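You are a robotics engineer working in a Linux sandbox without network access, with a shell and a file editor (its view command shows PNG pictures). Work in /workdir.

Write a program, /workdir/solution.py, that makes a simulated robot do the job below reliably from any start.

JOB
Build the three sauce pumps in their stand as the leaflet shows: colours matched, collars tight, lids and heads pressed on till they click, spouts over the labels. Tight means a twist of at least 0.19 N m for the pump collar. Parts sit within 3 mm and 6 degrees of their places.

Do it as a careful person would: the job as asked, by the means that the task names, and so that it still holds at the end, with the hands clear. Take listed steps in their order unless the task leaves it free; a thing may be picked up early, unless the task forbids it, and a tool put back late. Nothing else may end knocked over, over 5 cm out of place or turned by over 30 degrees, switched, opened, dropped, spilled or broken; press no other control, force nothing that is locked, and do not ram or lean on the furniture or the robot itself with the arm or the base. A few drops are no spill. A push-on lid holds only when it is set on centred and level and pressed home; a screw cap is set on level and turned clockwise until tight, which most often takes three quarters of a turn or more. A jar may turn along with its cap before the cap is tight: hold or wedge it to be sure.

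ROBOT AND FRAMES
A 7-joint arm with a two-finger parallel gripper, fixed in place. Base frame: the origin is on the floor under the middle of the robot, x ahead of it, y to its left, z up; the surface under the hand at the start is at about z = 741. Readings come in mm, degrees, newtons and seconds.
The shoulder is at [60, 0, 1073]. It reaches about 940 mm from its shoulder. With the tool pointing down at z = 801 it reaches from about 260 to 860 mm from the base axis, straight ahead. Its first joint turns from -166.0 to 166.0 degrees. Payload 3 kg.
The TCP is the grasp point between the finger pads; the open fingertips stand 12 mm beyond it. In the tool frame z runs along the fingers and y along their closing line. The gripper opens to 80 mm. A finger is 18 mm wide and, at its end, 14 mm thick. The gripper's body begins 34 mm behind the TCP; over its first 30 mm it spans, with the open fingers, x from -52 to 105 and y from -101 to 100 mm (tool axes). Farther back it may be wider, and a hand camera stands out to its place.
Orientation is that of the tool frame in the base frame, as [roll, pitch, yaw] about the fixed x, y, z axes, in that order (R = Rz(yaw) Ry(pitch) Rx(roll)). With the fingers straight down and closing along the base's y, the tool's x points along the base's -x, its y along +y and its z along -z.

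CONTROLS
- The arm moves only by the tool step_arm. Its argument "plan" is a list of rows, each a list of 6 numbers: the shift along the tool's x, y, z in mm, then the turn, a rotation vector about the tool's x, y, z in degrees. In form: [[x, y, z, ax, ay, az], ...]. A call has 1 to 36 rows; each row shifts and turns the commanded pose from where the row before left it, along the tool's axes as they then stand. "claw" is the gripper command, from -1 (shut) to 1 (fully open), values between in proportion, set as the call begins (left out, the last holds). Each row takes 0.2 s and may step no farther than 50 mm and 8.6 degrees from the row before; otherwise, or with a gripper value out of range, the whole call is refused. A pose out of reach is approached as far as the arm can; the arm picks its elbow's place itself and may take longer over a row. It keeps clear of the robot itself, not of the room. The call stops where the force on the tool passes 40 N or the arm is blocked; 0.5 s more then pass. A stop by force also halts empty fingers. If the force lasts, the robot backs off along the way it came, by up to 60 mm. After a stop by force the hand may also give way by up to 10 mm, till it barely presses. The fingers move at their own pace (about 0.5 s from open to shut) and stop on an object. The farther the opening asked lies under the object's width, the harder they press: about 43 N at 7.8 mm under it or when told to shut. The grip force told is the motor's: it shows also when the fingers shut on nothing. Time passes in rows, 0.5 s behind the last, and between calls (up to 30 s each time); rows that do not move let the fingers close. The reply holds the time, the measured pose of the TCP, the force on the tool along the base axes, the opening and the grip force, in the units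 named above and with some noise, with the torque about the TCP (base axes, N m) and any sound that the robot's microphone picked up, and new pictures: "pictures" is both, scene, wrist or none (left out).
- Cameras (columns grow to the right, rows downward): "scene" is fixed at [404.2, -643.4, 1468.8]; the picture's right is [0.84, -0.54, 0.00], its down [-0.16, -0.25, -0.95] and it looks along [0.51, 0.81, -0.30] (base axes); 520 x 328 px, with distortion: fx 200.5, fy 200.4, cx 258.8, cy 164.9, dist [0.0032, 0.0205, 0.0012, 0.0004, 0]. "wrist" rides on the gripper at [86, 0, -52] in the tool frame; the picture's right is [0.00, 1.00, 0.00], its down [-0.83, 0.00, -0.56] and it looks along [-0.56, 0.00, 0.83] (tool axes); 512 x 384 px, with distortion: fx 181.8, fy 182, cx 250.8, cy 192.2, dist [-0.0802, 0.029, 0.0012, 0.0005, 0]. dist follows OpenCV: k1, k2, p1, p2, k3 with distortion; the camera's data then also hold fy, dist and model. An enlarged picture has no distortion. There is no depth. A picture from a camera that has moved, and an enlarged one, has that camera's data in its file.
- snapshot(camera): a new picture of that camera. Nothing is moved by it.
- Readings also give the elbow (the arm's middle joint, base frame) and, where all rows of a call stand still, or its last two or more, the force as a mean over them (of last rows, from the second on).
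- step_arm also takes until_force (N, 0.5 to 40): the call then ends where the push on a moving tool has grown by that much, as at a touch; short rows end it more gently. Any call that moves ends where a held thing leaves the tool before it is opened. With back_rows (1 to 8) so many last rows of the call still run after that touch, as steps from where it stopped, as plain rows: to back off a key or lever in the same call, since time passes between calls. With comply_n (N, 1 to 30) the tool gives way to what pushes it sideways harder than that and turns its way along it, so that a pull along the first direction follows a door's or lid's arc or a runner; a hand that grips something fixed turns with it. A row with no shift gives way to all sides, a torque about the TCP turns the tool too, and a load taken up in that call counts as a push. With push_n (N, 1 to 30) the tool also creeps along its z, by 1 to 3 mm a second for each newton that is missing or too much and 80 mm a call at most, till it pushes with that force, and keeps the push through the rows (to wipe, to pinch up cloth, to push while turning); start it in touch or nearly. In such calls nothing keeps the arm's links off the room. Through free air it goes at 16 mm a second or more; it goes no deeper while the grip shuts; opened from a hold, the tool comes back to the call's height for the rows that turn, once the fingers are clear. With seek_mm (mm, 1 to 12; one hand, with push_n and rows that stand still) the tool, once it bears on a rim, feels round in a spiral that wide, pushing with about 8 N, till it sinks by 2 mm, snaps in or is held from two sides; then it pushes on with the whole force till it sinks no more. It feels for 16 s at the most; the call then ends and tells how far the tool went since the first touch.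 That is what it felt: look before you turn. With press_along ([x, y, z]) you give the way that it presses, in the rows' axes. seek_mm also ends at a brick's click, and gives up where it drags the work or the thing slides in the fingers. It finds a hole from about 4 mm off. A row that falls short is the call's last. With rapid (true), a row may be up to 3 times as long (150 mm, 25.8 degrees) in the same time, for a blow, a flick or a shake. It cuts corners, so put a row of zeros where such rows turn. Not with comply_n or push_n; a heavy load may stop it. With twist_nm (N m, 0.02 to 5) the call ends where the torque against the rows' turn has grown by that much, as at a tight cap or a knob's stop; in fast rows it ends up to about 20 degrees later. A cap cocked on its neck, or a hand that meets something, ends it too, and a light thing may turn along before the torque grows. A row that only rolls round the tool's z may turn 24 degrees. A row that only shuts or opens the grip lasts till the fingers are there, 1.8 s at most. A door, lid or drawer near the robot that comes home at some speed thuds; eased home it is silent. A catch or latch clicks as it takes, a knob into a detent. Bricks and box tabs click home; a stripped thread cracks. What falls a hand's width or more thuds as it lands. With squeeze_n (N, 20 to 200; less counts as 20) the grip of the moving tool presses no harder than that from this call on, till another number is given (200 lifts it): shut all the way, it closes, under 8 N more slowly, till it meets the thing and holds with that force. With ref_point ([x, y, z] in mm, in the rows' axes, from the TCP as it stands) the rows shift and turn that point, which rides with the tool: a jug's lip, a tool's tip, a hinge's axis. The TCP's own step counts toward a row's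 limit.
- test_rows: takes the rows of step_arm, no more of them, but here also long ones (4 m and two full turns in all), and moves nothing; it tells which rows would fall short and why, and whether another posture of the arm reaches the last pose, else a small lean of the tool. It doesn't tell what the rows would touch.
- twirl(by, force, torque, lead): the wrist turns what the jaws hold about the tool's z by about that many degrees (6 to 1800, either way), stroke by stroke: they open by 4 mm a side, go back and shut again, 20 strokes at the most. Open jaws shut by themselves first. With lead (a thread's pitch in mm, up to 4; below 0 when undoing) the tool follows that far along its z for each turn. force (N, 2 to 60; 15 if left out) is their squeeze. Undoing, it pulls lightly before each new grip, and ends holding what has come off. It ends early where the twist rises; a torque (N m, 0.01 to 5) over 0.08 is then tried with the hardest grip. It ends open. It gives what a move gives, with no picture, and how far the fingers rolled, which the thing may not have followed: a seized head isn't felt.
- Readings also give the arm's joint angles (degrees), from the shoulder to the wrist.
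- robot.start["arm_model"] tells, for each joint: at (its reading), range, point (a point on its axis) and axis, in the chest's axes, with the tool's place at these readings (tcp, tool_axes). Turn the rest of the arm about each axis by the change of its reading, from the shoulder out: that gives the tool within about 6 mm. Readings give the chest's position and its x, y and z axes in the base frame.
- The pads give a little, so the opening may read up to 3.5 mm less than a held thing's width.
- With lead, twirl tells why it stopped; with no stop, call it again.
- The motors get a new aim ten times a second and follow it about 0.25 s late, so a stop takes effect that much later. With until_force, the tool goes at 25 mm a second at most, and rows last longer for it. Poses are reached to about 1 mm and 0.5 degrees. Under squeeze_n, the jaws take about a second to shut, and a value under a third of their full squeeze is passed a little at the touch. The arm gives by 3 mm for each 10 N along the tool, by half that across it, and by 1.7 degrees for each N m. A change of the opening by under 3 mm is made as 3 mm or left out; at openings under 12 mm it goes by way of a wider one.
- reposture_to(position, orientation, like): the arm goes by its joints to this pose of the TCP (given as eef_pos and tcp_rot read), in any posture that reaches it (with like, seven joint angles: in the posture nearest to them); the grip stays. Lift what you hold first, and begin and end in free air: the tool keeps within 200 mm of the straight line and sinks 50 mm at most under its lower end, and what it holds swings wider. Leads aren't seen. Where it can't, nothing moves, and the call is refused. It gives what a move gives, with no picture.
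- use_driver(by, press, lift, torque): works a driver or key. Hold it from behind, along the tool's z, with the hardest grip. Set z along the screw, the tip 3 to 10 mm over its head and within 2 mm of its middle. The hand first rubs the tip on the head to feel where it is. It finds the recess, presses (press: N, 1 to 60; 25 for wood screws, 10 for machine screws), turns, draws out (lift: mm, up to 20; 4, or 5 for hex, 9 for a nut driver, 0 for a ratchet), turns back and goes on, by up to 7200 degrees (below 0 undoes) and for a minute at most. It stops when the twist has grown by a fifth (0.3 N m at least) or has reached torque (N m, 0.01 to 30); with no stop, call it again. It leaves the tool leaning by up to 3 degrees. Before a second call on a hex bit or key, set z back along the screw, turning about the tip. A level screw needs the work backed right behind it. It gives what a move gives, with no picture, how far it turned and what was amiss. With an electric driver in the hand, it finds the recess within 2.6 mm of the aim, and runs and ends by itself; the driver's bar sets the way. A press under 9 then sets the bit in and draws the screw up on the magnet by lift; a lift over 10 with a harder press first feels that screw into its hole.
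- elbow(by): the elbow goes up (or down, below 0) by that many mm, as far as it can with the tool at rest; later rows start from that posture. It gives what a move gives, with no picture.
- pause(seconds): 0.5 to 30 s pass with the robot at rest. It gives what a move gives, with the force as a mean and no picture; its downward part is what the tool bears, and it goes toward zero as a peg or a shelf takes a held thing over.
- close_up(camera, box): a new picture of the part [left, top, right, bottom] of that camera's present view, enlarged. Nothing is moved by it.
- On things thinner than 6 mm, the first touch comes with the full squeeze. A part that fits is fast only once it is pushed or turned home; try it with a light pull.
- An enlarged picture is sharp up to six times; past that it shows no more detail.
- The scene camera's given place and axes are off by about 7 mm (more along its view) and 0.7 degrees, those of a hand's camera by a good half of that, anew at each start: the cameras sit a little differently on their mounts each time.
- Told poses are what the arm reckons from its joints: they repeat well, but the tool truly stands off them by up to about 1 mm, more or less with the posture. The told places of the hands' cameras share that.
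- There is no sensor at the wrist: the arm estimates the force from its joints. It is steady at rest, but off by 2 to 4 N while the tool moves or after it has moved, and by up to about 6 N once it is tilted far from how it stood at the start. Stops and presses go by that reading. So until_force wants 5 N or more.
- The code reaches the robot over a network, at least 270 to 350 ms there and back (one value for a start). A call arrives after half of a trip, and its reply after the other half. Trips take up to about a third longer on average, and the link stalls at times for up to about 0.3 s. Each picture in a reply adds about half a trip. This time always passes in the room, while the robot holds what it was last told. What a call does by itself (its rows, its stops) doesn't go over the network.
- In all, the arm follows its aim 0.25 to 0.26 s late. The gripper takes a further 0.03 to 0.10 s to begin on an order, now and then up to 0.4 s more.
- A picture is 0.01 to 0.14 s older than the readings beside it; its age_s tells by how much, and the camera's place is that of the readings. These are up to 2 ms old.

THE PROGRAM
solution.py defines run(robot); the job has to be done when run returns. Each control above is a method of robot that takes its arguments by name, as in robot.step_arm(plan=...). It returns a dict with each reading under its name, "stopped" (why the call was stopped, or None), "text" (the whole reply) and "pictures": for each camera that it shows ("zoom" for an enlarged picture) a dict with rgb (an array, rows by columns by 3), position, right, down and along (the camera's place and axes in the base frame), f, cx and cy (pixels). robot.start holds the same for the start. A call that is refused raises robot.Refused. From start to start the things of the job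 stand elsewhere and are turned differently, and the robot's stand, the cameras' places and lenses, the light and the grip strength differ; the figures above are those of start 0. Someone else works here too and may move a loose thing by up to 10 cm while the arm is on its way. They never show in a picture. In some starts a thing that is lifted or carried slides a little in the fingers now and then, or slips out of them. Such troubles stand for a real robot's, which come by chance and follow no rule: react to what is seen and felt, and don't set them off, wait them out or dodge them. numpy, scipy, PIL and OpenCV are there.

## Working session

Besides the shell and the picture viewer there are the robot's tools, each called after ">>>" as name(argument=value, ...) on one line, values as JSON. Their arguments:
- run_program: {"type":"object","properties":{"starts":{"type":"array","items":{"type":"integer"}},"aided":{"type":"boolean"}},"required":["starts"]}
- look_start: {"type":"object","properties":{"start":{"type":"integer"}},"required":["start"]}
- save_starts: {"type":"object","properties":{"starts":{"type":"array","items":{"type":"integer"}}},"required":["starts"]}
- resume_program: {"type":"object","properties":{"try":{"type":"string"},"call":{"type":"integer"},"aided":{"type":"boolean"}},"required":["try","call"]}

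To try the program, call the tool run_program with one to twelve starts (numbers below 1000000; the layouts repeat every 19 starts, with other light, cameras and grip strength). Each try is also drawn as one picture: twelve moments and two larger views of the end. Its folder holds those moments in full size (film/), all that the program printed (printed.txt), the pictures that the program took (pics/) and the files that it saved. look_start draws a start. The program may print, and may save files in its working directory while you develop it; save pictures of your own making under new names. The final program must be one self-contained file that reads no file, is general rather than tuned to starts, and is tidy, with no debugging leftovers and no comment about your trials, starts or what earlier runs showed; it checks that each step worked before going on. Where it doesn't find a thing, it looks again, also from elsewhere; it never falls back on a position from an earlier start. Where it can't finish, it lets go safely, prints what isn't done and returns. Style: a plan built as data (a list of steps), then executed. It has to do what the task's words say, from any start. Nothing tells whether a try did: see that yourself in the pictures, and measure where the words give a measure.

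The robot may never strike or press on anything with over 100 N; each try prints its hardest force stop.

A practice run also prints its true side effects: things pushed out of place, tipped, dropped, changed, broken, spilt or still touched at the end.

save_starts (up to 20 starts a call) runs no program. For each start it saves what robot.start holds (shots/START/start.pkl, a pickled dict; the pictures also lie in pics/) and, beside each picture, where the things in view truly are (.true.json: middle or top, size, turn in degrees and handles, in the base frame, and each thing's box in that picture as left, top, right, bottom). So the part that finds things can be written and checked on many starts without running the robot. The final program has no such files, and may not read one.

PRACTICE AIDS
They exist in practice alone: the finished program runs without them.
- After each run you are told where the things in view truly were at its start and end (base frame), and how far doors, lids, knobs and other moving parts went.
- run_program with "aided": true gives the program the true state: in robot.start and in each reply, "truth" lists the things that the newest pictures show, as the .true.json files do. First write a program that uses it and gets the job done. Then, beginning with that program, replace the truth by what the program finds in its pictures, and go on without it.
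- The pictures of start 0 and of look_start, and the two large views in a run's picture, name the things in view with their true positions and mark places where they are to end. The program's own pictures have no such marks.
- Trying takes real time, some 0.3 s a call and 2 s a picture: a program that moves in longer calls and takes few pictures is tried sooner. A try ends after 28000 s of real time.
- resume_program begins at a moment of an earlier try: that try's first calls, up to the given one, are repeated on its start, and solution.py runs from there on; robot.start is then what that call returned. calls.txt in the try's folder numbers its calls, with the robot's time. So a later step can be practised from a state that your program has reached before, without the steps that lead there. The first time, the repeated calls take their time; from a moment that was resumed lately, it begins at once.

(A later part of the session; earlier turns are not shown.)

View /workdir/v/a.png

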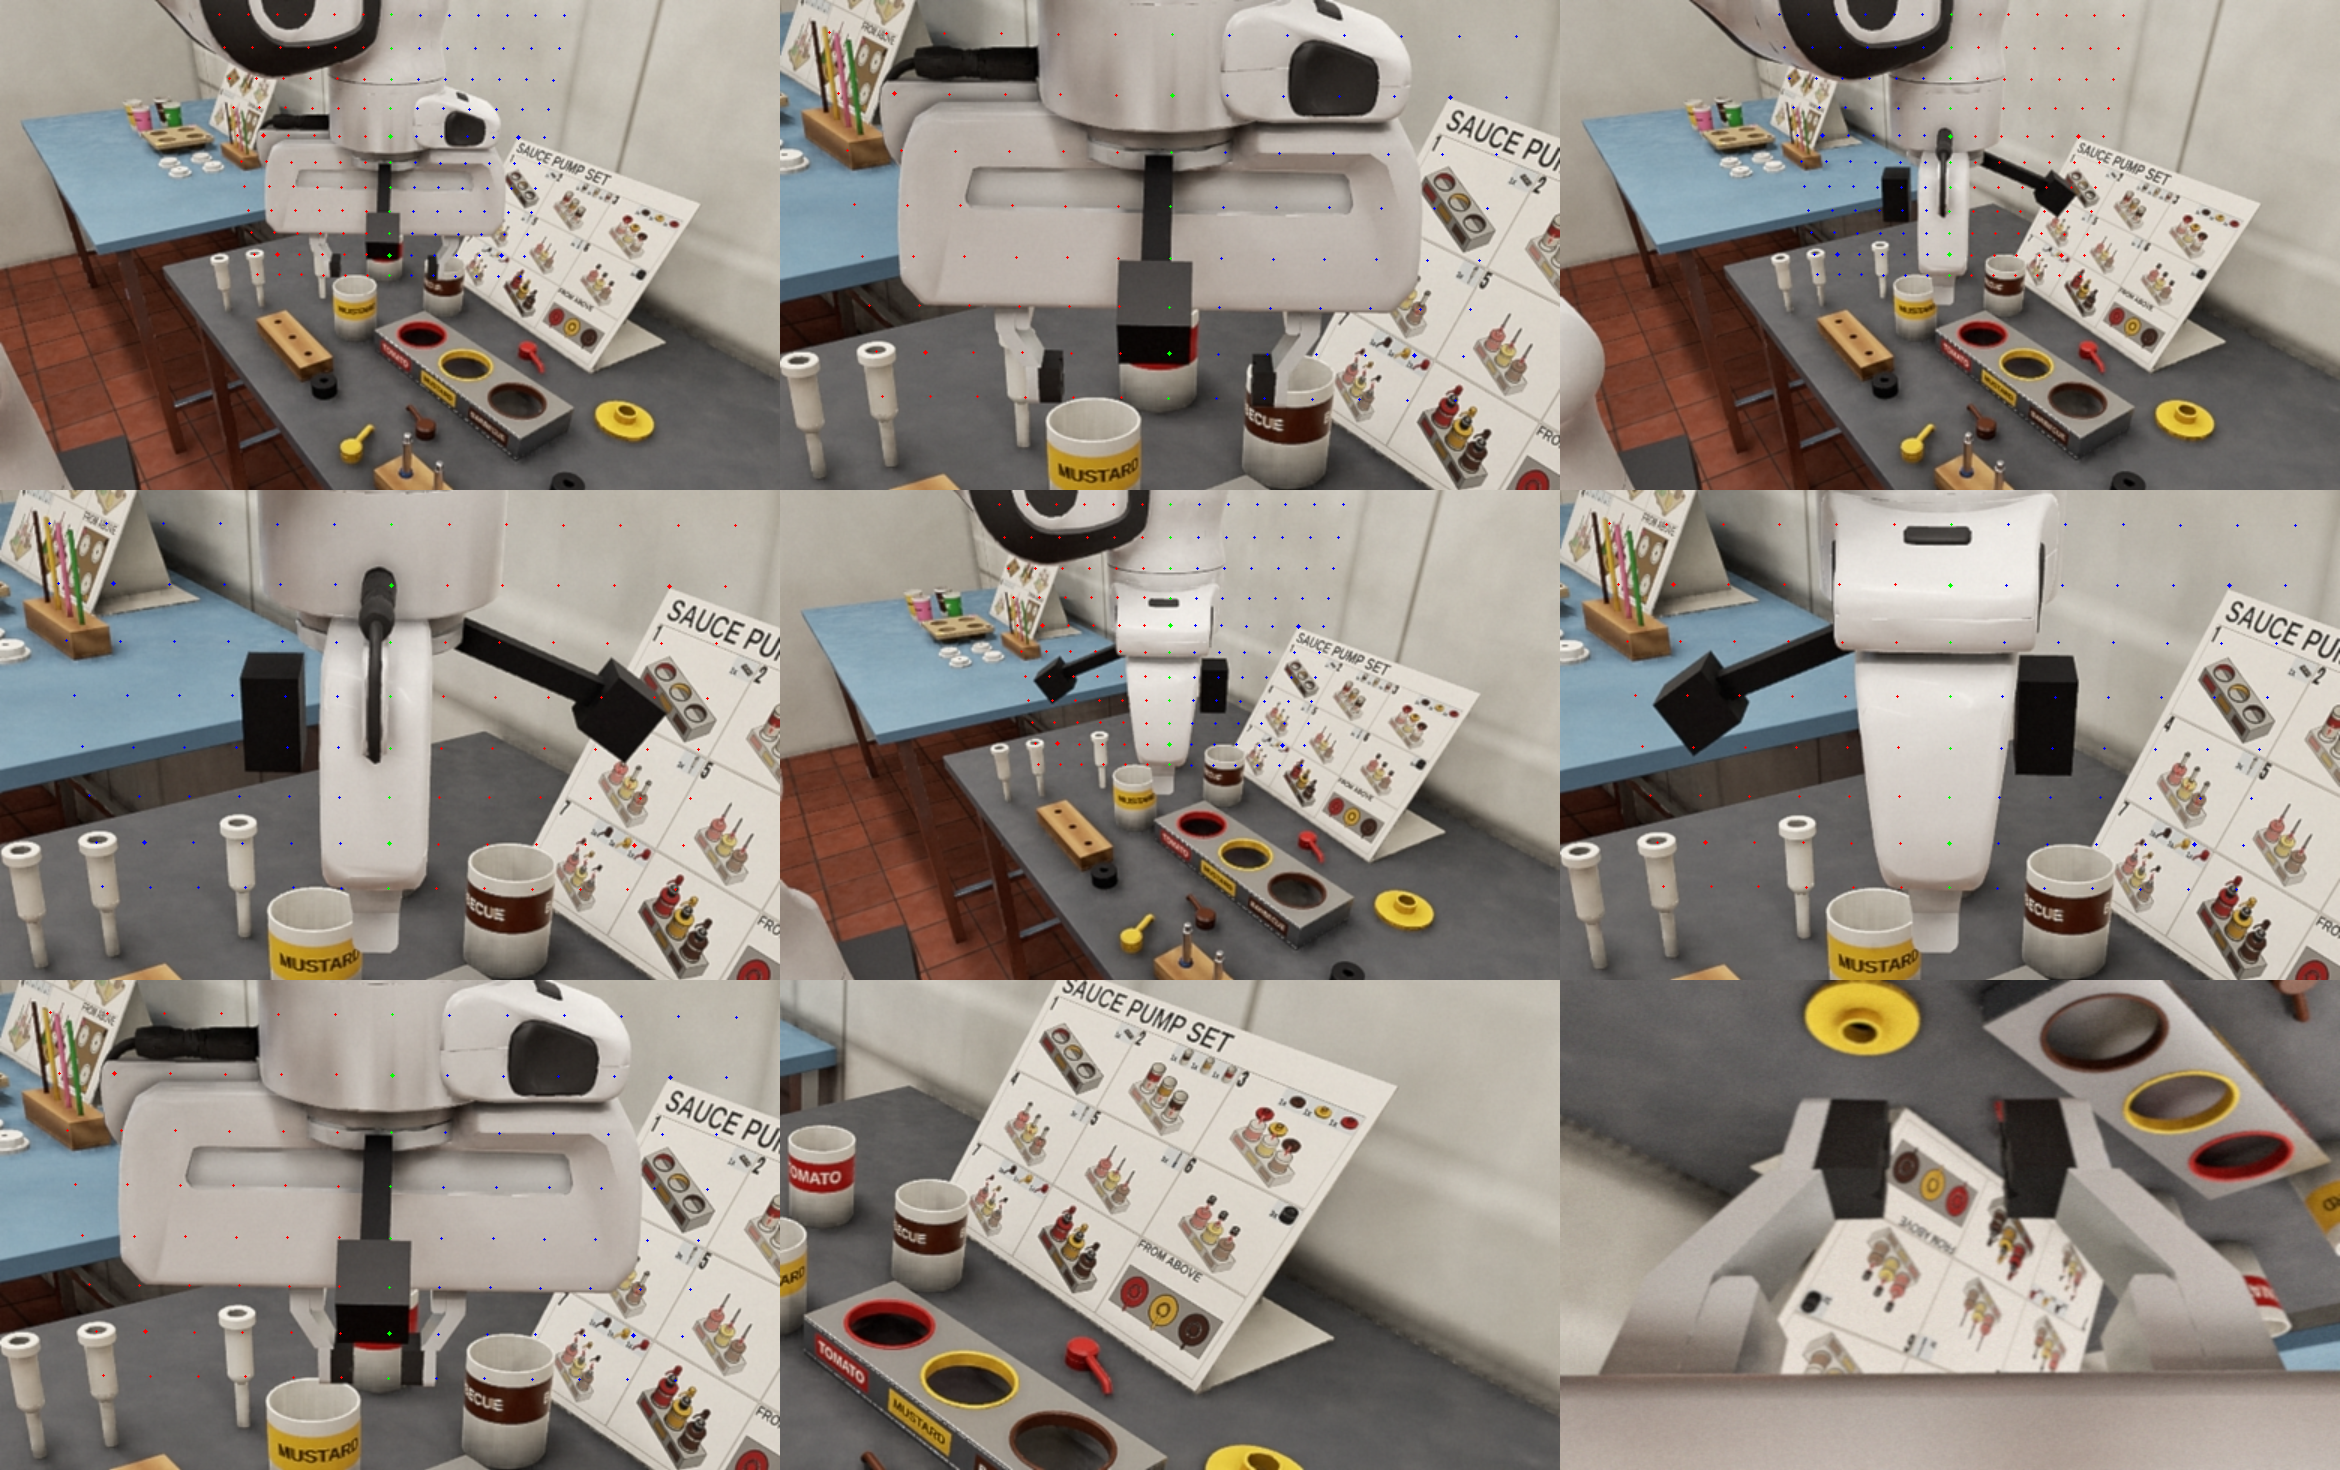

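```bash
cd /workdir && ls dev dev/src && wc -l dev/src/*.py && cat dev/src/10_base.py dev/src/20_shapes.py
```

```text
dev:
dbg.py
e1.py
e2.py
e3.py
e4.py
e5.py
e6.py
e7.py
e8.py
fake.py
hand.py
lay.py
lib0.py
meas.py
mk.sh
off.py
par.sh
show.py
src
t1.py
t10.py
t11.py
t12.py
t13.py
t14.py
t15.py
t2.py
t3.py
t4.py
t5.py
t6.py
t7.py
t8.py
t9.py

dev/src:
10_base.py
20_shapes.py
30_view.py
40_search.py
50_arm.py
60_plan.py
70_scout.py
80_build.py
95_dbg.py
   78 dev/src/10_base.py
  200 dev/src/20_shapes.py
  158 dev/src/30_view.py
  256 dev/src/40_search.py
  157 dev/src/50_arm.py
  220 dev/src/60_plan.py
  145 dev/src/70_scout.py
  287 dev/src/80_build.py
   48 dev/src/95_dbg.py
 1549 total
"""Builds the three sauce pumps in their stand.

Every part is a turned shape whose outline is fitted to the wrist camera's pictures: on the
table before it is gripped, in the hand before it is put in, and in its seat afterwards.
Lengths are in mm, angles in degrees; a pose is a 4 x 4 matrix in the base frame.
"""
import copy
import itertools
from collections import namedtuple

import cv2
import numpy as np
from scipy.spatial import cKDTree
from scipy.spatial.transform import Rotation

SAUCES = ("tomato", "mustard", "barbecue")
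UP = np.array([0.0, 0.0, 1.0])
TABLE_ABOUT = 741.0


# ---------------------------------------------------------------- poses

def pose(shift=(0, 0, 0), turn=(0, 0, 0)):
    """The pose with this origin, turned by this rotation vector."""
    matrix = np.eye(4)
    matrix[:3, :3] = cv2.Rodrigues(np.radians(np.array(turn, float)))[0]
    matrix[:3, 3] = shift
    return matrix


def inverse(matrix):
    return np.linalg.inv(matrix)


def apply(matrix, points):
    return np.asarray(points) @ matrix[:3, :3].T + matrix[:3, 3]


def turn_of(matrix):
    return Rotation.from_matrix(matrix[:3, :3]).as_rotvec(degrees=True)


def length(vectors):
    return np.linalg.norm(vectors, axis=-1)


def unit(vectors):
    return vectors / np.maximum(length(vectors), 1e-9)[..., None]


def bearing(vector):
    return np.degrees(np.arctan2(vector[1], vector[0]))


def heading(angle):
    return np.array([np.cos(np.radians(angle)), np.sin(np.radians(angle)), 0.0])


def wrap(angle):
    return (angle + 180) % 360 - 180


def tilt_of(matrix):
    return np.degrees(np.arccos(np.clip(matrix[2, 2], -1, 1)))


def raised(matrix, height):
    return pose(height * UP) @ matrix


def turned_about(point, turn):
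    return pose(point, turn) @ pose(-np.asarray(point))


def lattice(*axes):
    return np.stack(np.meshgrid(*axes, indexing="ij"), -1).reshape(-1, len(axes)).astype(float)


# ---------------------------------------------------------------- shapes

class Turned:
    """A solid of revolution about z. The outline runs up the outside and down the inside; each
    corner is (radius, height), with a third entry where the paint changes."""

    def __init__(self, outline, at=np.eye(4)):
        self.at = at
        self.corner = np.array([entry[:2] for entry in outline], float)
        self.side = np.roll(self.corner, -1, 0) - self.corner
        self.normal = unit(self.side[:, ::-1] * [1, -1])
        self.paint = np.array(list(itertools.accumulate(
            (entry[2] if len(entry) > 2 else "" for entry in outline), lambda old, new: new or old)))

    @staticmethod
    def rings(corners, spacing):
        """Points round the given circles, with each one's circle and its outward direction."""
        counts = np.where(corners[:, 0] > 0, np.maximum(12, 2 * np.pi * corners[:, 0] / spacing), 0).astype(int)
        which = np.repeat(np.arange(len(corners)), counts)
        angle = 2 * np.pi * np.arange(len(which)) / counts[which]
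        outward = np.stack([np.cos(angle), np.sin(angle), 0 * angle], 1)
        return outward * corners[which, :1] + UP * corners[which, 1:], which, outward

    def surface(self, spacing):
        """Points spread over the faces, with their normals and paints."""
        counts = np.ceil(length(self.side) / spacing).astype(int) * (length(self.side) > 1.9)
        face = np.repeat(np.arange(len(counts)), counts)
        share = np.concatenate([(np.arange(count) + 0.5) / max(count, 1) for count in counts])
        points, which, outward = self.rings(self.corner[face] + share[:, None] * self.side[face], spacing)
        normal = self.normal[face[which]]
        return points, outward * normal[:, :1] + UP * normal[:, 1:], self.paint[face[which]]

    def edges(self, eye, spacing):
        """Points and tangents of the outline, sharp creases and paint borders as the eye sees them."""
        points, which, outward = self.rings(self.corner, spacing)
        sight = np.stack([((eye - points) * outward).sum(1), eye[2] - points[:, 2]], 1)
        before, after = self.normal[which - 1], self.normal[which]
        facing = ((before * sight).sum(1) > 0).astype(int) + ((after * sight).sum(1) > 0)
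        convex = before[:, 0] * after[:, 1] > before[:, 1] * after[:, 0]
        marked = (self.paint[which - 1] != self.paint[which]) | (convex & ((before * after).sum(1) < 0.3))
        painted = self.paint != "plain"
        keep = (((facing == 1) & convex) | ((facing == 2) & marked)) & (painted[which - 1] | painted[which])
        points, tangents = [points[keep]], [np.cross(UP, outward[keep])]
        for start, side, normal in zip(self.corner[painted], self.side[painted], self.normal[painted]):
            reach = normal[0] * length(eye[:2])
            level = normal @ start - normal[1] * eye[2]
            count = int(length(side) / spacing)
            if count and abs(level) < abs(reach):
                along = start + np.outer((np.arange(count) + 0.5) / count, side)
                for sign in (-1, 1):
                    out = heading(bearing(eye) + sign * np.degrees(np.arccos(level / reach)))
                    points.append(out * along[:, :1] + UP * along[:, 1:])
                    tangents.append(np.tile(unit(out * side[0] + UP * side[1]), (count, 1)))
        return np.concatenate(points), np.concatenate(tangents)

    def hides(self, points, eye):
        """Which of the points lie behind this solid."""
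        ray = unit(eye - points)
        across, up = self.normal[:, 0], self.normal[:, 1]
        level = (self.normal * self.corner).sum(1) - up * points[:, 2:]
        slope = -up * ray[:, 2:]
        a = across ** 2 * (ray[:, :2] ** 2).sum(1)[:, None] - slope ** 2
        b = across ** 2 * (ray * points)[:, :2].sum(1)[:, None] - slope * level
        c = across ** 2 * (points[:, :2] ** 2).sum(1)[:, None] - level ** 2
        root = np.sqrt(np.maximum(b * b - a * c, 0))
        hidden = np.zeros(len(points), bool)
        for sign in (-1, 1):
            far = (sign * root - b) / np.where(a == 0, 1e-12, a)
            x, y, z = (points[:, None, k] + far * ray[:, None, k] for k in range(3))
            radius, height = np.hypot(x, y) - self.corner[:, 0], z - self.corner[:, 1]
            share = (radius * self.side[:, 0] + height * self.side[:, 1]) / (self.side ** 2).sum(1)
            on_face = (np.abs(radius * across + height * up) < 0.01) & (np.abs(share - 0.5) <= 0.5)
            hidden |= (on_face & (far > 0.3) & (far < length(eye - points)[:, None])).any(1)
        return hidden


class Block:
    """A box between two corners; one that is not solid hides nothing."""

    def __init__(self, low, high, paint="plain", at=np.eye(4), solid=True):
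        self.at, self.paint, self.solid = at, paint, solid
        self.low, self.high = np.minimum(low, high).astype(float), np.maximum(low, high).astype(float)

    def spans(self, spacing):
        return [np.linspace(a, b, int((b - a) / spacing) + 2) for a, b in zip(self.low, self.high)]

    def surface(self, spacing):
        points, normals = [], []
        for axis, (end, sign) in itertools.product(range(3), ((self.low, -1), (self.high, 1))):
            spans = self.spans(spacing)
            spans[axis] = end[axis:axis + 1]
            points.append(lattice(*spans))
            normals.append(np.tile(sign * np.eye(3)[axis], (len(points[-1]), 1)))
        points = np.concatenate(points)
        return points, np.concatenate(normals), np.full(len(points), self.paint)

    def edges(self, eye, spacing):
        """The rim of the top face; a plain block has none."""
        points, tangents = [np.zeros((0, 3))], [np.zeros((0, 3))]
        for axis in range(2 * (self.paint != "plain")):
            spans = [span[[0, -1]] for span in self.spans(spacing)[:2]] + [self.high[2:]]
            spans[axis] = self.spans(spacing)[axis][1:-1]
            points.append(lattice(*spans))
            tangents.append(np.tile(np.eye(3)[axis], (len(points[-1]), 1)))
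        return np.concatenate(points), np.concatenate(tangents)

    def hides(self, points, eye):
        ray = eye - points + 1e-9
        one, other = (self.low - points) / ray, (self.high - points) / ray
        enter, leave = np.minimum(one, other).max(-1), np.maximum(one, other).min(-1)
        return self.solid & (np.maximum(enter, 0.005) < np.minimum(leave, 1))


RING_PITCH = 110.0


def solids_of(kind, sauce):
    """The solids of a thing, in a frame at the middle of its foot. Spouts point along -y."""
    if kind == "stand":
        return [Block((-170, -56, 0), (170, 56, 45), solid=False)] + [
            Turned([(43, 46, paint), (42, 47), (40, 47), (39, 46.2), (39, 33.6, "plain"), (43, 33.6)],
                   pose((RING_PITCH * (index - 1), 0, 0))) for index, paint in enumerate(SAUCES)]
    if kind == "rack":
        return [Block((-90, -30, 0), (90, 30, 30), "wood")]
    if kind == "leaflet":
        return [Block((-211, 0, -3), (211, 400, 0), "white", pose(turn=(61, 0, 0)))]
    outline = {
        "jar": [(0, 0, "white"), (35.6, 0), (38, 2.4), (38.2, 46, sauce), (38.2, 81.6, "white"), (38, 94.6),
                (37.6, 95), (36.2, 95), (35.8, 94.6, "plain"), (35.8, 3), (0, 3)],
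        "lid": [(38.5, 0, sauce), (40.8, 0), (41.4, 0.7), (41.4, 9.2), (40.8, 9.9), (15.9, 9.9), (15.9, 24.3),
                (15.2, 25), (13.2, 25), (12.5, 24.3, "plain"), (12.5, 6.4, sauce), (38.5, 6.4)],
        "barrel": [(0, 0, "white"), (4.5, 0), (6, 1.5), (6, 53), (11.1, 53), (11.8, 53.7), (11.8, 104), (15.3, 104),
                   (16, 104.6), (16, 112.3), (15.3, 113), (9.5, 113), (8.8, 112.3, "plain"), (8.8, 56), (0, 56)],
        "plunger": [(0, 0, "blue"), (7.2, 0), (8.2, 1), (8.2, 34), (7.2, 35), (5.9, 35, "steel"), (5.9, 83),
                    (4, 83), (4, 92), (3, 93), (0, 93)],
        "collar": [(17, 0, "black"), (20, 0), (21, 1), (21, 23.8), (19.8, 25), (7.8, 25), (6.7, 23.9, "plain"),
                   (6.7, 21), (17, 21)],
        "head": [(4, 0, sauce), (14, 0), (15, 1), (15, 19), (12, 22), (0, 22, "plain"), (0, 10), (4, 10)],
    }[kind]
    solids = [Turned(outline)]
    if kind == "head":
        solids.append(Turned([(0, 13, sauce), (4.2, 13), (4.1, 50, "plain"), (4, 61), (0, 61)],
                             pose((0, 0, 15), (92.3, 0, 0))))
    return solids


class Thing:
    """Something on the table or in the hand. Its pose is None while it is not known; once it is
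    built in, pump names the sauce of its pump."""

    def __init__(self, kind, sauce=None, at=None):
        self.kind, self.sauce, self.pose = kind, sauce, at
        self.pump = None
        self.solids = solids_of(kind, sauce)
        faces = [(solid.at, *solid.surface(6)) for solid in self.solids]
        self.points = np.concatenate([apply(frame, points) for frame, points, _, _ in faces])
        self.normals = np.concatenate([normals @ frame[:3, :3].T for frame, _, normals, _ in faces])
        self.paints = np.concatenate([paints for *_, paints in faces])
        self.middle = (self.points.min(0) + self.points.max(0)) / 2
        self.radius = length(self.points - self.middle).max() + 3

    def __str__(self):
        return f"{self.sauce} {self.kind}" if self.sauce else self.kind

    def centre(self):
        return apply(self.pose, self.middle)

    def edges(self, eye, spacing):
        points, tangents = [], []
        for solid in self.solids:
            frame = self.pose @ solid.at
            local, along = solid.edges(apply(inverse(frame), eye), spacing)
            points.append(apply(frame, local))
            tangents.append(along @ frame[:3, :3].T)
        return np.concatenate(points), np.concatenate(tangents)

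    def hides(self, points, eye):
        hidden = np.zeros(len(points), bool)
        near = length(np.cross(self.centre() - eye, unit(points - eye))) < self.radius
        for solid in self.solids if near.any() else ():
            back = inverse(self.pose @ solid.at)
            hidden[near] |= solid.hides(apply(back, points[near]), apply(back, eye))
        return hidden


def hand_boxes(gap):
    """The low and high corners of the hand's boxes in the tool frame; those that the camera sees come first."""
    half = gap / 2
    return np.sort([((-9.5, side * half, -34), (9.5, side * (half + 15), 12)) for side in (-1, 1)]
                   + [((-11, side * half, -34), (11, side * (half + 27), -10)) for side in (-1, 1)]
                   + [((-24, -101, -60), (24, 101, -34)), ((-33, -104, -110), (33, 104, -55)),
                      ((73, -15, -110), (105, 15, -36)), ((0, -15, -110), (105, 15, -68)),
                      ((-52, -15, -110), (-24, 15, -34)), ((-60, -90, -270), (60, 60, -95))], axis=1)


def box_distance(low, high, points):
    outside = np.maximum(low - points, points - high)
    return length(np.maximum(outside, 0)) + np.minimum(outside.max(-1), 0)
```

```bash
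cd /workdir && cat dev/src/30_view.py dev/src/40_search.py
```

```text
# ---------------------------------------------------------------- pictures

# Ranges of hue, saturation and brightness, with the table top taken as a grey of brightness 1.
PAINTS = {
    "tomato": ((-15, 7), (0.3, 1), (0.35, 9)),
    "mustard": ((37, 65), (0.38, 1), (0.6, 9)),
    "barbecue": ((8, 28), (0.2, 1), (0.15, 1.5)),
    "wood": ((26, 42), (0.3, 0.85), (0.45, 9)),
    "blue": ((190, 270), (0.14, 1), (0.25, 9)),
    "white": ((-90, 270), (0, 0.27), (1.2, 9)),
    "black": ((-90, 270), (0, 0.4), (0, 0.85)),
    "table": ((-90, 270), (0, 0.12), (0.65, 1.3)),
}


def camera_of(picture):
    camera = pose(picture["position"])
    camera[:3, :3] = Rotation.from_matrix(np.array([picture[axis] for axis in ("right", "down", "along")]).T).as_matrix()
    return camera


class Lens:
    """What all pictures of a run share: the camera's error on its mount and the table's colour."""

    def __init__(self):
        self.mount, self.grey = np.eye(4), None


class View:
    """A picture of the wrist camera, with the hand as it stood then."""

    def __init__(self, picture, tool, gap, lens):
        self.tool, self.gap, self.lens = tool, gap, lens
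        self.told = camera_of(picture)
        self.focal = np.array([picture["f"], picture.get("fy", picture["f"])])
        self.middle = np.array([picture["cx"], picture["cy"]])
        self.distortion = np.array(picture.get("dist", np.zeros(5)), float)
        self.rgb = np.asarray(picture["rgb"])
        self.size = np.array(self.rgb.shape[1::-1])
        self.smooth = cv2.GaussianBlur(self.rgb.astype(np.float32), (0, 0), 0.8)
        if lens.grey is None:
            colours = self.smooth[:self.size[1] * 3 // 5].reshape(-1, 3)
            top = colours.max(1)
            dull = colours[(colours.min(1) > 0.68 * top) & (top > 45) & (top < 165)]
            lens.grey = np.median(dull if len(dull) else colours, 0)
        hsv = cv2.cvtColor(self.smooth / lens.grey.astype(np.float32), cv2.COLOR_RGB2HSV)
        hsv[..., 0] = wrap(hsv[..., 0] - 90) + 90
        self.paints = sum(cv2.inRange(hsv, *zip(*ranges)) & (1 << bit) for bit, ranges in enumerate(PAINTS.values()))

    @property
    def camera(self):
        return self.told @ self.lens.mount

    @property
    def eye(self):
        return self.camera[:3, 3]

    def pixels(self, points):
        local = apply(inverse(self.camera), points)
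        x, y = (np.clip(local[..., k] / np.maximum(local[..., 2], 1e-3), -9, 9) for k in (0, 1))
        k1, k2, p1, p2, k3 = self.distortion
        r2 = x * x + y * y
        gain = 1 + r2 * (k1 + r2 * (k2 + r2 * k3)) + 2 * (p1 * y + p2 * x)
        return np.stack([x * gain + p2 * r2, y * gain + p1 * r2], -1) * self.focal + self.middle

    def scale(self, point):
        """Pixels for each mm at this point."""
        return self.focal[0] / max(apply(inverse(self.camera), point)[2], 30)

    def shows(self, points, things=()):
        """Which points lie in the picture, hidden neither by the hand nor by these things."""
        seen = (np.abs(self.pixels(points) - (self.size - 1) / 2) < self.size / 2 - 4).all(-1)
        back = inverse(self.tool)
        local, eye = apply(back, points), apply(back, self.eye)
        for low, high in hand_boxes(self.gap)[:5]:
            seen &= ~Block(low, high).hides(local, eye)
        for thing in things:
            seen[seen] = ~thing.hides(points[seen], self.eye)
        return seen

    def painted(self, points, paints):
        """Whether the picture shows these paints at these points."""
        bits = np.array([1 << list(PAINTS).index(paint) for paint in paints], np.uint8)
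        pixels = np.clip(np.rint(self.pixels(points)), 0, self.size - 1).astype(int)
        return (self.paints[pixels[..., 1], pixels[..., 0]] & bits) > 0

    def outline(self, thing, others, spacing):
        """The visible edge points of a thing, with their pixels and the normals there."""
        points, tangents = thing.edges(self.eye, spacing / self.scale(thing.centre()))
        seen = self.shows(points, [thing, *others])
        points, pixels = points[seen], self.pixels(points[seen])
        along = unit(self.pixels(points + 0.01 * tangents[seen]) - pixels)
        return points, pixels, along[:, ::-1] * [1, -1]


def sample(image, pixels):
    """The image at a two-dimensional array of pixels."""
    return cv2.remap(image, pixels.astype(np.float32), None, cv2.INTER_LINEAR, borderMode=cv2.BORDER_REPLICATE)


def crossings(view, pixels, normals, reach):
    """Where edges cross the normal of each pixel: their offsets, and their strengths from 0 to 1."""
    steps = np.arange(-reach - 2.0, reach + 2.5)
    line = pixels[:, None] + steps[:, None] * normals[:, None]
    aside = normals[:, None, ::-1] * [1.5, -1.5]
    colour = sum(sample(view.smooth, line + side * aside) for side in (-1, 0, 1)) / 3
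    change = length(colour[:, 2:] - colour[:, :-2])
    left, mid, right = change[:, :-2], change[:, 1:-1], change[:, 2:]
    peak = (mid > left) & (mid >= right)
    offsets = steps[2:-2] + peak * 0.5 * (right - left) / np.maximum(2 * mid - left - right, 1e-6)
    sharp = np.maximum(mid - 5, 0)
    return offsets, peak * sharp / (sharp + 20)


def fit(thing, views, freedom, others=(), reach=4.0, axes=np.eye(3), mount_freedom=(0,) * 6):
    """Moves a thing so that its outline lies on the edges within reach (mm) in the views.

    freedom tells how far it may be off along and about the axes; mount_freedom tells the same
    for the camera on its mount. Returns the share of the outline that lies on edges.
    """
    prior = np.array([*freedom, *mount_freedom], float)
    moved = np.zeros(12)
    for share in (1.0, 0.4, 0.0):
        centre, lines = thing.centre(), []
        for view in views:
            points, pixels, normals = view.outline(thing, others, 4)
            if len(points) < 8:
                continue
            span = int(np.clip(max(share * reach, 0.7) * view.scale(centre), 3, 40))
            pull = np.stack([((view.pixels(points + 0.01 * axis) - pixels) * normals).sum(1) * 100
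                             for axis in np.eye(3)], 1)
            back = -view.camera[:3, :3]
            slopes = np.hstack([pull @ axes, np.radians(np.cross(points - centre, pull)) @ axes,
                                pull @ back, np.radians(np.cross(points - view.eye, pull)) @ back])
            near = max(1.2, 0.35 * view.scale(centre))
            lines.append((slopes * prior, span, near, *crossings(view, pixels, normals, span)))
        if not lines:
            return 0.0
        step = np.zeros(12)
        for narrow in np.linspace(0, 1, 8):
            matrix, push, hits = np.eye(12), -moved, []
            for slopes, span, near, offsets, strengths in lines:
                width = (0.6 * span) ** (1 - narrow) * max(0.9, 0.15 * span) ** narrow
                miss = offsets - (slopes @ step)[:, None]
                votes = strengths * np.exp(-0.5 * (miss / width) ** 2)
                weights = 0.5 / (votes.sum(1) + 0.15) / width ** 2
                matrix = matrix + slopes.T @ (slopes * (weights * votes.sum(1))[:, None])
                push = push + slopes.T @ (weights * (votes * offsets).sum(1))
                hits.append(np.minimum(1, 4 * strengths * (np.abs(miss) < near)).max(1))
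            step = np.linalg.solve(matrix, push)
        moved += step
        step *= prior
        thing.pose = pose(axes @ step[:3]) @ turned_about(centre, axes @ step[3:6]) @ thing.pose
        views[0].lens.mount = views[0].lens.mount @ pose(step[6:9], step[9:])
    hits = np.concatenate(hits)
    return hits.sum() / max(25, len(hits))


# ---------------------------------------------------------------- searching

# The level circles (radius, height) by which an upright thing is spotted.
RIMS = {
    "stand": [(43, 46), (39, 46)], "jar": [(38, 95), (35, 95)], "lid": [(41.4, 8), (12.5, 24)],
    "barrel": [(16, 112), (8.8, 112)], "collar": [(21, 24), (7.3, 25)], "head": [(15, 19)],
}
GRID = 2.0
SURE = 0.45


def roundness(views, grid, rims):
    """How well the pictures show these level circles round each point of a grid."""
    total, weight = 0.0, 0.05
    for radius, height in rims:
        cells = int(radius / GRID) + 3
        y, x = GRID * np.mgrid[-cells:cells + 1, -cells:cells + 1]
        ring = np.exp(-0.5 * (np.hypot(x, y) - radius) ** 2)
        ring = ring / ring.sum() * np.exp(2j * np.arctan2(y, x))
        points = grid + height * UP
        for view in views:
            steep = unit(view.eye - points[::6, ::6])[..., 2]
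            trust = cv2.resize(view.shows(points[::6, ::6]) * (steep > 0.35) * steep ** 2, grid.shape[1::-1])
            flat = sample(view.smooth, view.pixels(points))
            gx, gy = cv2.Sobel(flat, -1, 1, 0), cv2.Sobel(flat, -1, 0, 1)
            xx, xy, yy = ((one * other) @ np.ones(3, np.float32) for one, other in ((gx, gx), (gx, gy), (gy, gy)))
            norm = xx + yy + 50 ** 2
            total = total + trust * (cv2.filter2D((xx - yy) / norm, -1, ring.real)
                                     + cv2.filter2D(2 * xy / norm, -1, ring.imag))
            weight = weight + trust
    return total / weight


def likeness(thing, views, turn, places, budget=64, core=np.inf):
    """How well the colours suit the thing, turned so, at each of these places: its paints on its
    faces and not just beside them. Only faces within core of the vertical through its place count."""
    points, normals = apply(turn, thing.points), thing.normals @ turn[:3, :3].T
    usable = np.isin(thing.paints, list(PAINTS)) & (normals[:, 2] > -0.3) & (length(points[:, :2]) < core)
    usable &= ((thing.points - thing.middle * UP) * thing.normals).sum(1) > -4
    chosen = np.random.default_rng(0).permutation(np.flatnonzero(usable))[:budget]
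    points, normals, paints = points[chosen], normals[chosen], thing.paints[chosen]
    total, weight = np.zeros(len(places)), np.full(len(places), 0.1)
    for view in views if len(chosen) else ():
        centres = places + points.mean(0)
        sight = unit(view.eye - centres)
        seen = view.shows(centres) & (sight[:, 2] > 0.4)
        facing, spots = sight[seen] @ normals.T, places[seen, None] + points
        front, rim = np.clip(facing - 0.1, 0, 1), np.abs(facing) < 0.4
        inside = (front * view.painted(spots, paints)).sum(1) / (front.sum(1) + 1e-6)
        beside = (rim * view.painted(spots + 6 * normals, paints)).sum(1) / (rim.sum(1) + 1e-6)
        trust = sight[seen, 2] ** 2 * np.minimum(1, 10 * front.mean(1))
        total[seen] += trust * (inside - 0.7 * beside)
        weight[seen] += trust
    return total / weight


def peaks(places, scores, apart, count):
    """The indices of the best places that lie at least so far apart."""
    left, best = np.flatnonzero(scores > 0.1), []
    while len(left) and len(best) < count:
        best.append(left[np.argmax(scores[left])])
        left = left[length((places[left] - places[best[-1]])[:, :2]) >= apart]
    return best


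def best_turns(thing, views, rest, places):
    """For each place, the turn about the vertical that suits the colours best, and how well."""
    angles = np.arange(0, 360, min(10, 300 / thing.radius))
    table = np.array([likeness(thing, views, pose(turn=angle * UP) @ rest, places) for angle in angles])
    return angles[table.argmax(0)], table.max(0)


def guesses_by_rim(thing, views, places, round_scores, count):
    """Likely poses of an upright thing, from the roundness at these places and from its colours."""
    order = np.argsort(-round_scores)[:6000]
    order = order[peaks(places[order], round_scores[order], 8, 150)]
    places = places[order]
    core = RIMS[thing.kind][0][0] + 1
    scores = round_scores[order] * (0.4 + likeness(thing, views, np.eye(4), places, core=core))
    places = places[peaks(places, scores, 12, count)]
    angles = best_turns(thing, views, np.eye(4), places)[0] if len(thing.solids) > 1 else 0 * places[:, 0]
    return [pose(place, angle * UP) for place, angle in zip(places, angles)]


def guesses_by_paint(thing, views, places, rest, core, count):
    """Likely poses of a thing that rests in this way, from its colours alone."""
    for budget, keep in ((8, 3000), (48, 400)):
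        places = places[np.argsort(-likeness(thing, views, rest, places, budget, core))[:keep]]
    angles, scores = best_turns(thing, views, rest, places)
    return [pose(places[index], angles[index] * UP) @ rest for index in peaks(places, scores, 12, count)]


def coloured(thing, views, others):
    """How fully, from 0 to 1, a thing shows each of its paints in the view that shows that paint best."""
    points, normals = apply(thing.pose, thing.points), thing.normals @ thing.pose[:3, :3].T
    shares = {paint: 0.0 for paint in PAINTS if paint in thing.paints}
    for view in views:
        seen = np.isin(thing.paints, list(shares)) & ((unit(view.eye - points) * normals).sum(1) > 0.2)
        seen[seen] = view.shows(points[seen], [thing, *others])
        hits = view.painted(points[seen], thing.paints[seen])
        for paint in shares:
            own = hits[thing.paints[seen] == paint]
            shares[paint] = max(shares[paint], (own.sum() + 0.4) / (len(own) + 2))
    return min(1.0, min(shares.values()) / {"jar": 0.55, "plunger": 0.3}.get(thing.kind, 0.9))


def match(thing, views, freedom, others, reach=6.0, axes=np.eye(3)):
    """Fits a thing to the nearest views and tells, from 0 to 1, how well it suits them."""
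    centre = thing.centre()
    ends = apply(thing.pose, thing.middle * [[1, 1, 0], [1, 1, 1], [1, 1, 2]])
    near = sorted((view for view in views if view.shows(ends).any()), key=lambda view: length(view.eye - centre))
    return fit(thing, near[:3], freedom, others, reach, axes) * coloured(thing, near[:5], others)


def free_on_table(thing):
    """How far a thing that rests on the table may be off, along and about the base axes."""
    spins = len(thing.solids) > 1 or isinstance(thing.solids[0], Block) or 30 < tilt_of(thing.pose) < 170
    leans = 2.0 * (thing.kind in ("plunger", "barrel"))
    return 5, 5, 0, leans, leans, 8 * spins


class Scene:
    """What is known of the table and the things on it."""

    def __init__(self):
        self.stand, self.leaflet = Thing("stand"), Thing("leaflet")
        self.racks = [Thing("rack"), Thing("rack")]
        self.parts = [Thing(kind, sauce if kind in ("jar", "lid", "head") else None)
                      for kind in ("jar", "lid", "barrel", "plunger", "collar", "head") for sauce in SAUCES]
        self.table = None
        self.top = None

    def others(self, *left_out):
        things = [self.stand, self.leaflet, *self.racks, *self.parts]
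        return [thing for thing in things if thing.pose is not None and thing not in left_out]

    def fitted(self, kind, sauce):
        """The thing of this kind that is in this sauce's pump, or None."""
        if kind == "stand":
            return self.stand
        return next((part for part in self.parts if part.kind == kind and part.pump == sauce), None)

    def grid(self, centre, half_sizes, step=GRID):
        """Points on the table round a centre, in rows along the stand."""
        x, y = np.meshgrid(*(np.arange(-half, half + step, step) for half in half_sizes))
        yaw = 0 if self.stand.pose is None else bearing(self.stand.pose[:, 0])
        return apply(pose((*centre[:2], self.table), yaw * UP), np.dstack([x, y, 0 * x]))

    def whole_table(self, step=GRID):
        return self.grid(self.stand.centre(), (640, 480), step)

    def on_table(self, points, margin=0.0):
        sides = unit(np.roll(self.top, -1, 0) - self.top)[:, ::-1] * [-1, 1]
        return (points[..., :2] @ sides.T - (self.top * sides).sum(1)).min(-1) > margin

    def find_stand(self, view):
        """Looks for the stand's middle ring in one view, at any height near the table's usual one."""
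        self.table, self.stand.pose, found = TABLE_ABOUT, None, []
        grid = self.grid(view.tool[:3, 3], (380, 380))
        for rise in np.arange(-24, 25, 8):
            scores = roundness([view], grid + rise * UP, RIMS["stand"]).ravel()
            for guess in guesses_by_rim(self.stand, [view], (grid + rise * UP).reshape(-1, 3), scores, 2):
                self.stand.pose = guess
                quality = match(self.stand, [view], (8, 8, 8, 0, 0, 3), ())
                rings = apply(self.stand.pose, lattice([-RING_PITCH, 0, RING_PITCH], [0], [47]))
                found.append((quality * view.shows(rings).mean(), self.stand.pose))
        quality, best = max(found, key=lambda entry: entry[0], default=(0, None))
        self.stand.pose = best if quality > SURE else None
        return quality > SURE

    def find_table_top(self, views):
        """Takes the table top as the hull of the grey patch on which the stand is."""
        grid = self.grid(self.stand.centre(), (800, 600), 8)
        grey = sum(view.shows(grid) * (view.painted(grid[..., None, :], ["table"])[..., 0] - 0.6) for view in views)
        grey = cv2.morphologyEx(np.uint8(grey > 0), cv2.MORPH_OPEN, np.ones((3, 3)))
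        _, labels, stats, _ = cv2.connectedComponentsWithStats(grey)
        beside = np.unique(labels[(length(grid - self.stand.centre()) < 270) & (grey > 0)])
        patch = np.isin(labels, beside[stats[beside, cv2.CC_STAT_AREA] > 40])
        self.top = cv2.convexHull(np.float32(grid[patch if patch.any() else labels == 0][:, :2]))[:, 0]

    def find_leaflet(self, views):
        """Looks near the stand for the white board's foot and sides."""
        board = self.leaflet.solids[0]
        foot, sides = np.linspace(-200, 200, 16), np.linspace(10, 120, 5)
        inner = apply(board.at, np.vstack([lattice(foot, [7], [0]), lattice([-203, 203], sides, [0])]))
        outer = np.vstack([lattice(foot, [-8], [0]), apply(board.at, lattice([-221, 221], sides, [0]))])
        places = self.grid(self.stand.centre(), (300, 400), 8).reshape(-1, 3)
        places = places[length(places[:, :2]) > length(self.stand.centre()[:2])]
        edge = sum(view.painted(places[:, None] + lattice([-12, 12], [-12, 12], [0]), ["white"]).std(1)
                   * view.shows(places) for view in views)
        places, found = places[np.argsort(-edge)[:600]], []
        for angle in bearing(self.stand.centre()) - 90 + np.arange(-60, 61, 2):
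            inside, outside = (places[:, None] + apply(pose(turn=angle * UP), points) for points in (inner, outer))
            scores = sum(view.shows(places) * (1.0 * view.painted(inside, ["white"])
                                               - view.painted(outside, ["white"])).mean(1) for view in views)
            found.append((scores.max(), pose(places[scores.argmax()], angle * UP)))
        self.leaflet.pose = max(found, key=lambda entry: entry[0])[1]
        if fit(self.leaflet, views, (8, 8, 0, 0, 0, 2), reach=10) < 0.4:
            self.leaflet.pose = None

    def guesses(self, thing, views, grid, rims, count):
        """Poses worth trying for a thing that stands upright somewhere on the grid."""
        free = self.on_table(grid, -80) & self.vacant(thing, grid) & (length(grid[..., :2]) < 1020)
        if thing.kind in RIMS:
            guesses = guesses_by_rim(thing, views, grid[free], rims[free], count)
        else:
            guesses = guesses_by_paint(thing, views, grid[::2, ::2][free[::2, ::2]], np.eye(4), 28, count)
        if thing.kind in ("plunger", "barrel"):
            guesses += [hole for hole in self.holes() if length(grid - hole[:3, 3]).min() < 10]
        return guesses

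    def holes(self):
        return [rack.pose @ pose((x, 0, 5.5)) for rack in self.racks if rack.pose is not None for x in (-60, 0, 60)]

    def vacant(self, thing, places):
        """Which of the places have no other thing on them; a place in a rack's hole is a little raised."""
        sunk = places[..., 2].min() > self.table + 3
        points = self.cloud(self.others(thing, *(self.racks if sunk else ())), self.stand.centre(), 2000)
        tree = cKDTree(points[:, :2])
        room = 5 if thing.kind in ("barrel", "plunger") else 14
        return tree.query(places[..., :2], distance_upper_bound=room)[0] > room

    @staticmethod
    def cloud(things, centre, radius):
        """The surface points of these things within a radius."""
        points = [apply(thing.pose, thing.points) for thing in things
                  if length(thing.centre() - centre) < radius + thing.radius]
        points = np.concatenate(points + [np.zeros((0, 3))])
        return points[length(points - centre) < radius]

    def rate(self, thing, views, guesses):
        """Fits the thing from each guess; returns (quality, pose), best first."""
        trial, others, rated = copy.copy(thing), self.others(thing), []
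        for trial.pose in guesses:
            rated.append((match(trial, views, free_on_table(trial), others, 16 if thing.kind == "rack" else 6), trial.pose))
        return sorted(rated, key=lambda entry: -entry[0])

    def find(self, things, views, grid):
        """Looks on the grid for these things, standing upright; returns those that it found."""
        found, rims, rated = [], {}, {}
        for thing in things:
            if thing.kind in RIMS and thing.kind not in rims:
                rims[thing.kind] = roundness(views, grid, RIMS[thing.kind])
            if str(thing) not in rated or thing.kind == "rack":
                count = 3 + 4 * sum(str(other) == str(thing) for other in things)
                rated[str(thing)] = self.rate(thing, views, self.guesses(thing, views, grid, rims.get(thing.kind), count))
            quality, best = next((entry for entry in rated[str(thing)] if self.vacant(thing, entry[1][:3, 3])),
                                 (0, None))
            thing.quality = quality  #DBG
            thing.rated = rated[str(thing)]  #DBG
            if quality > SURE:
                thing.pose = best
                found.append(thing)
        return found
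```

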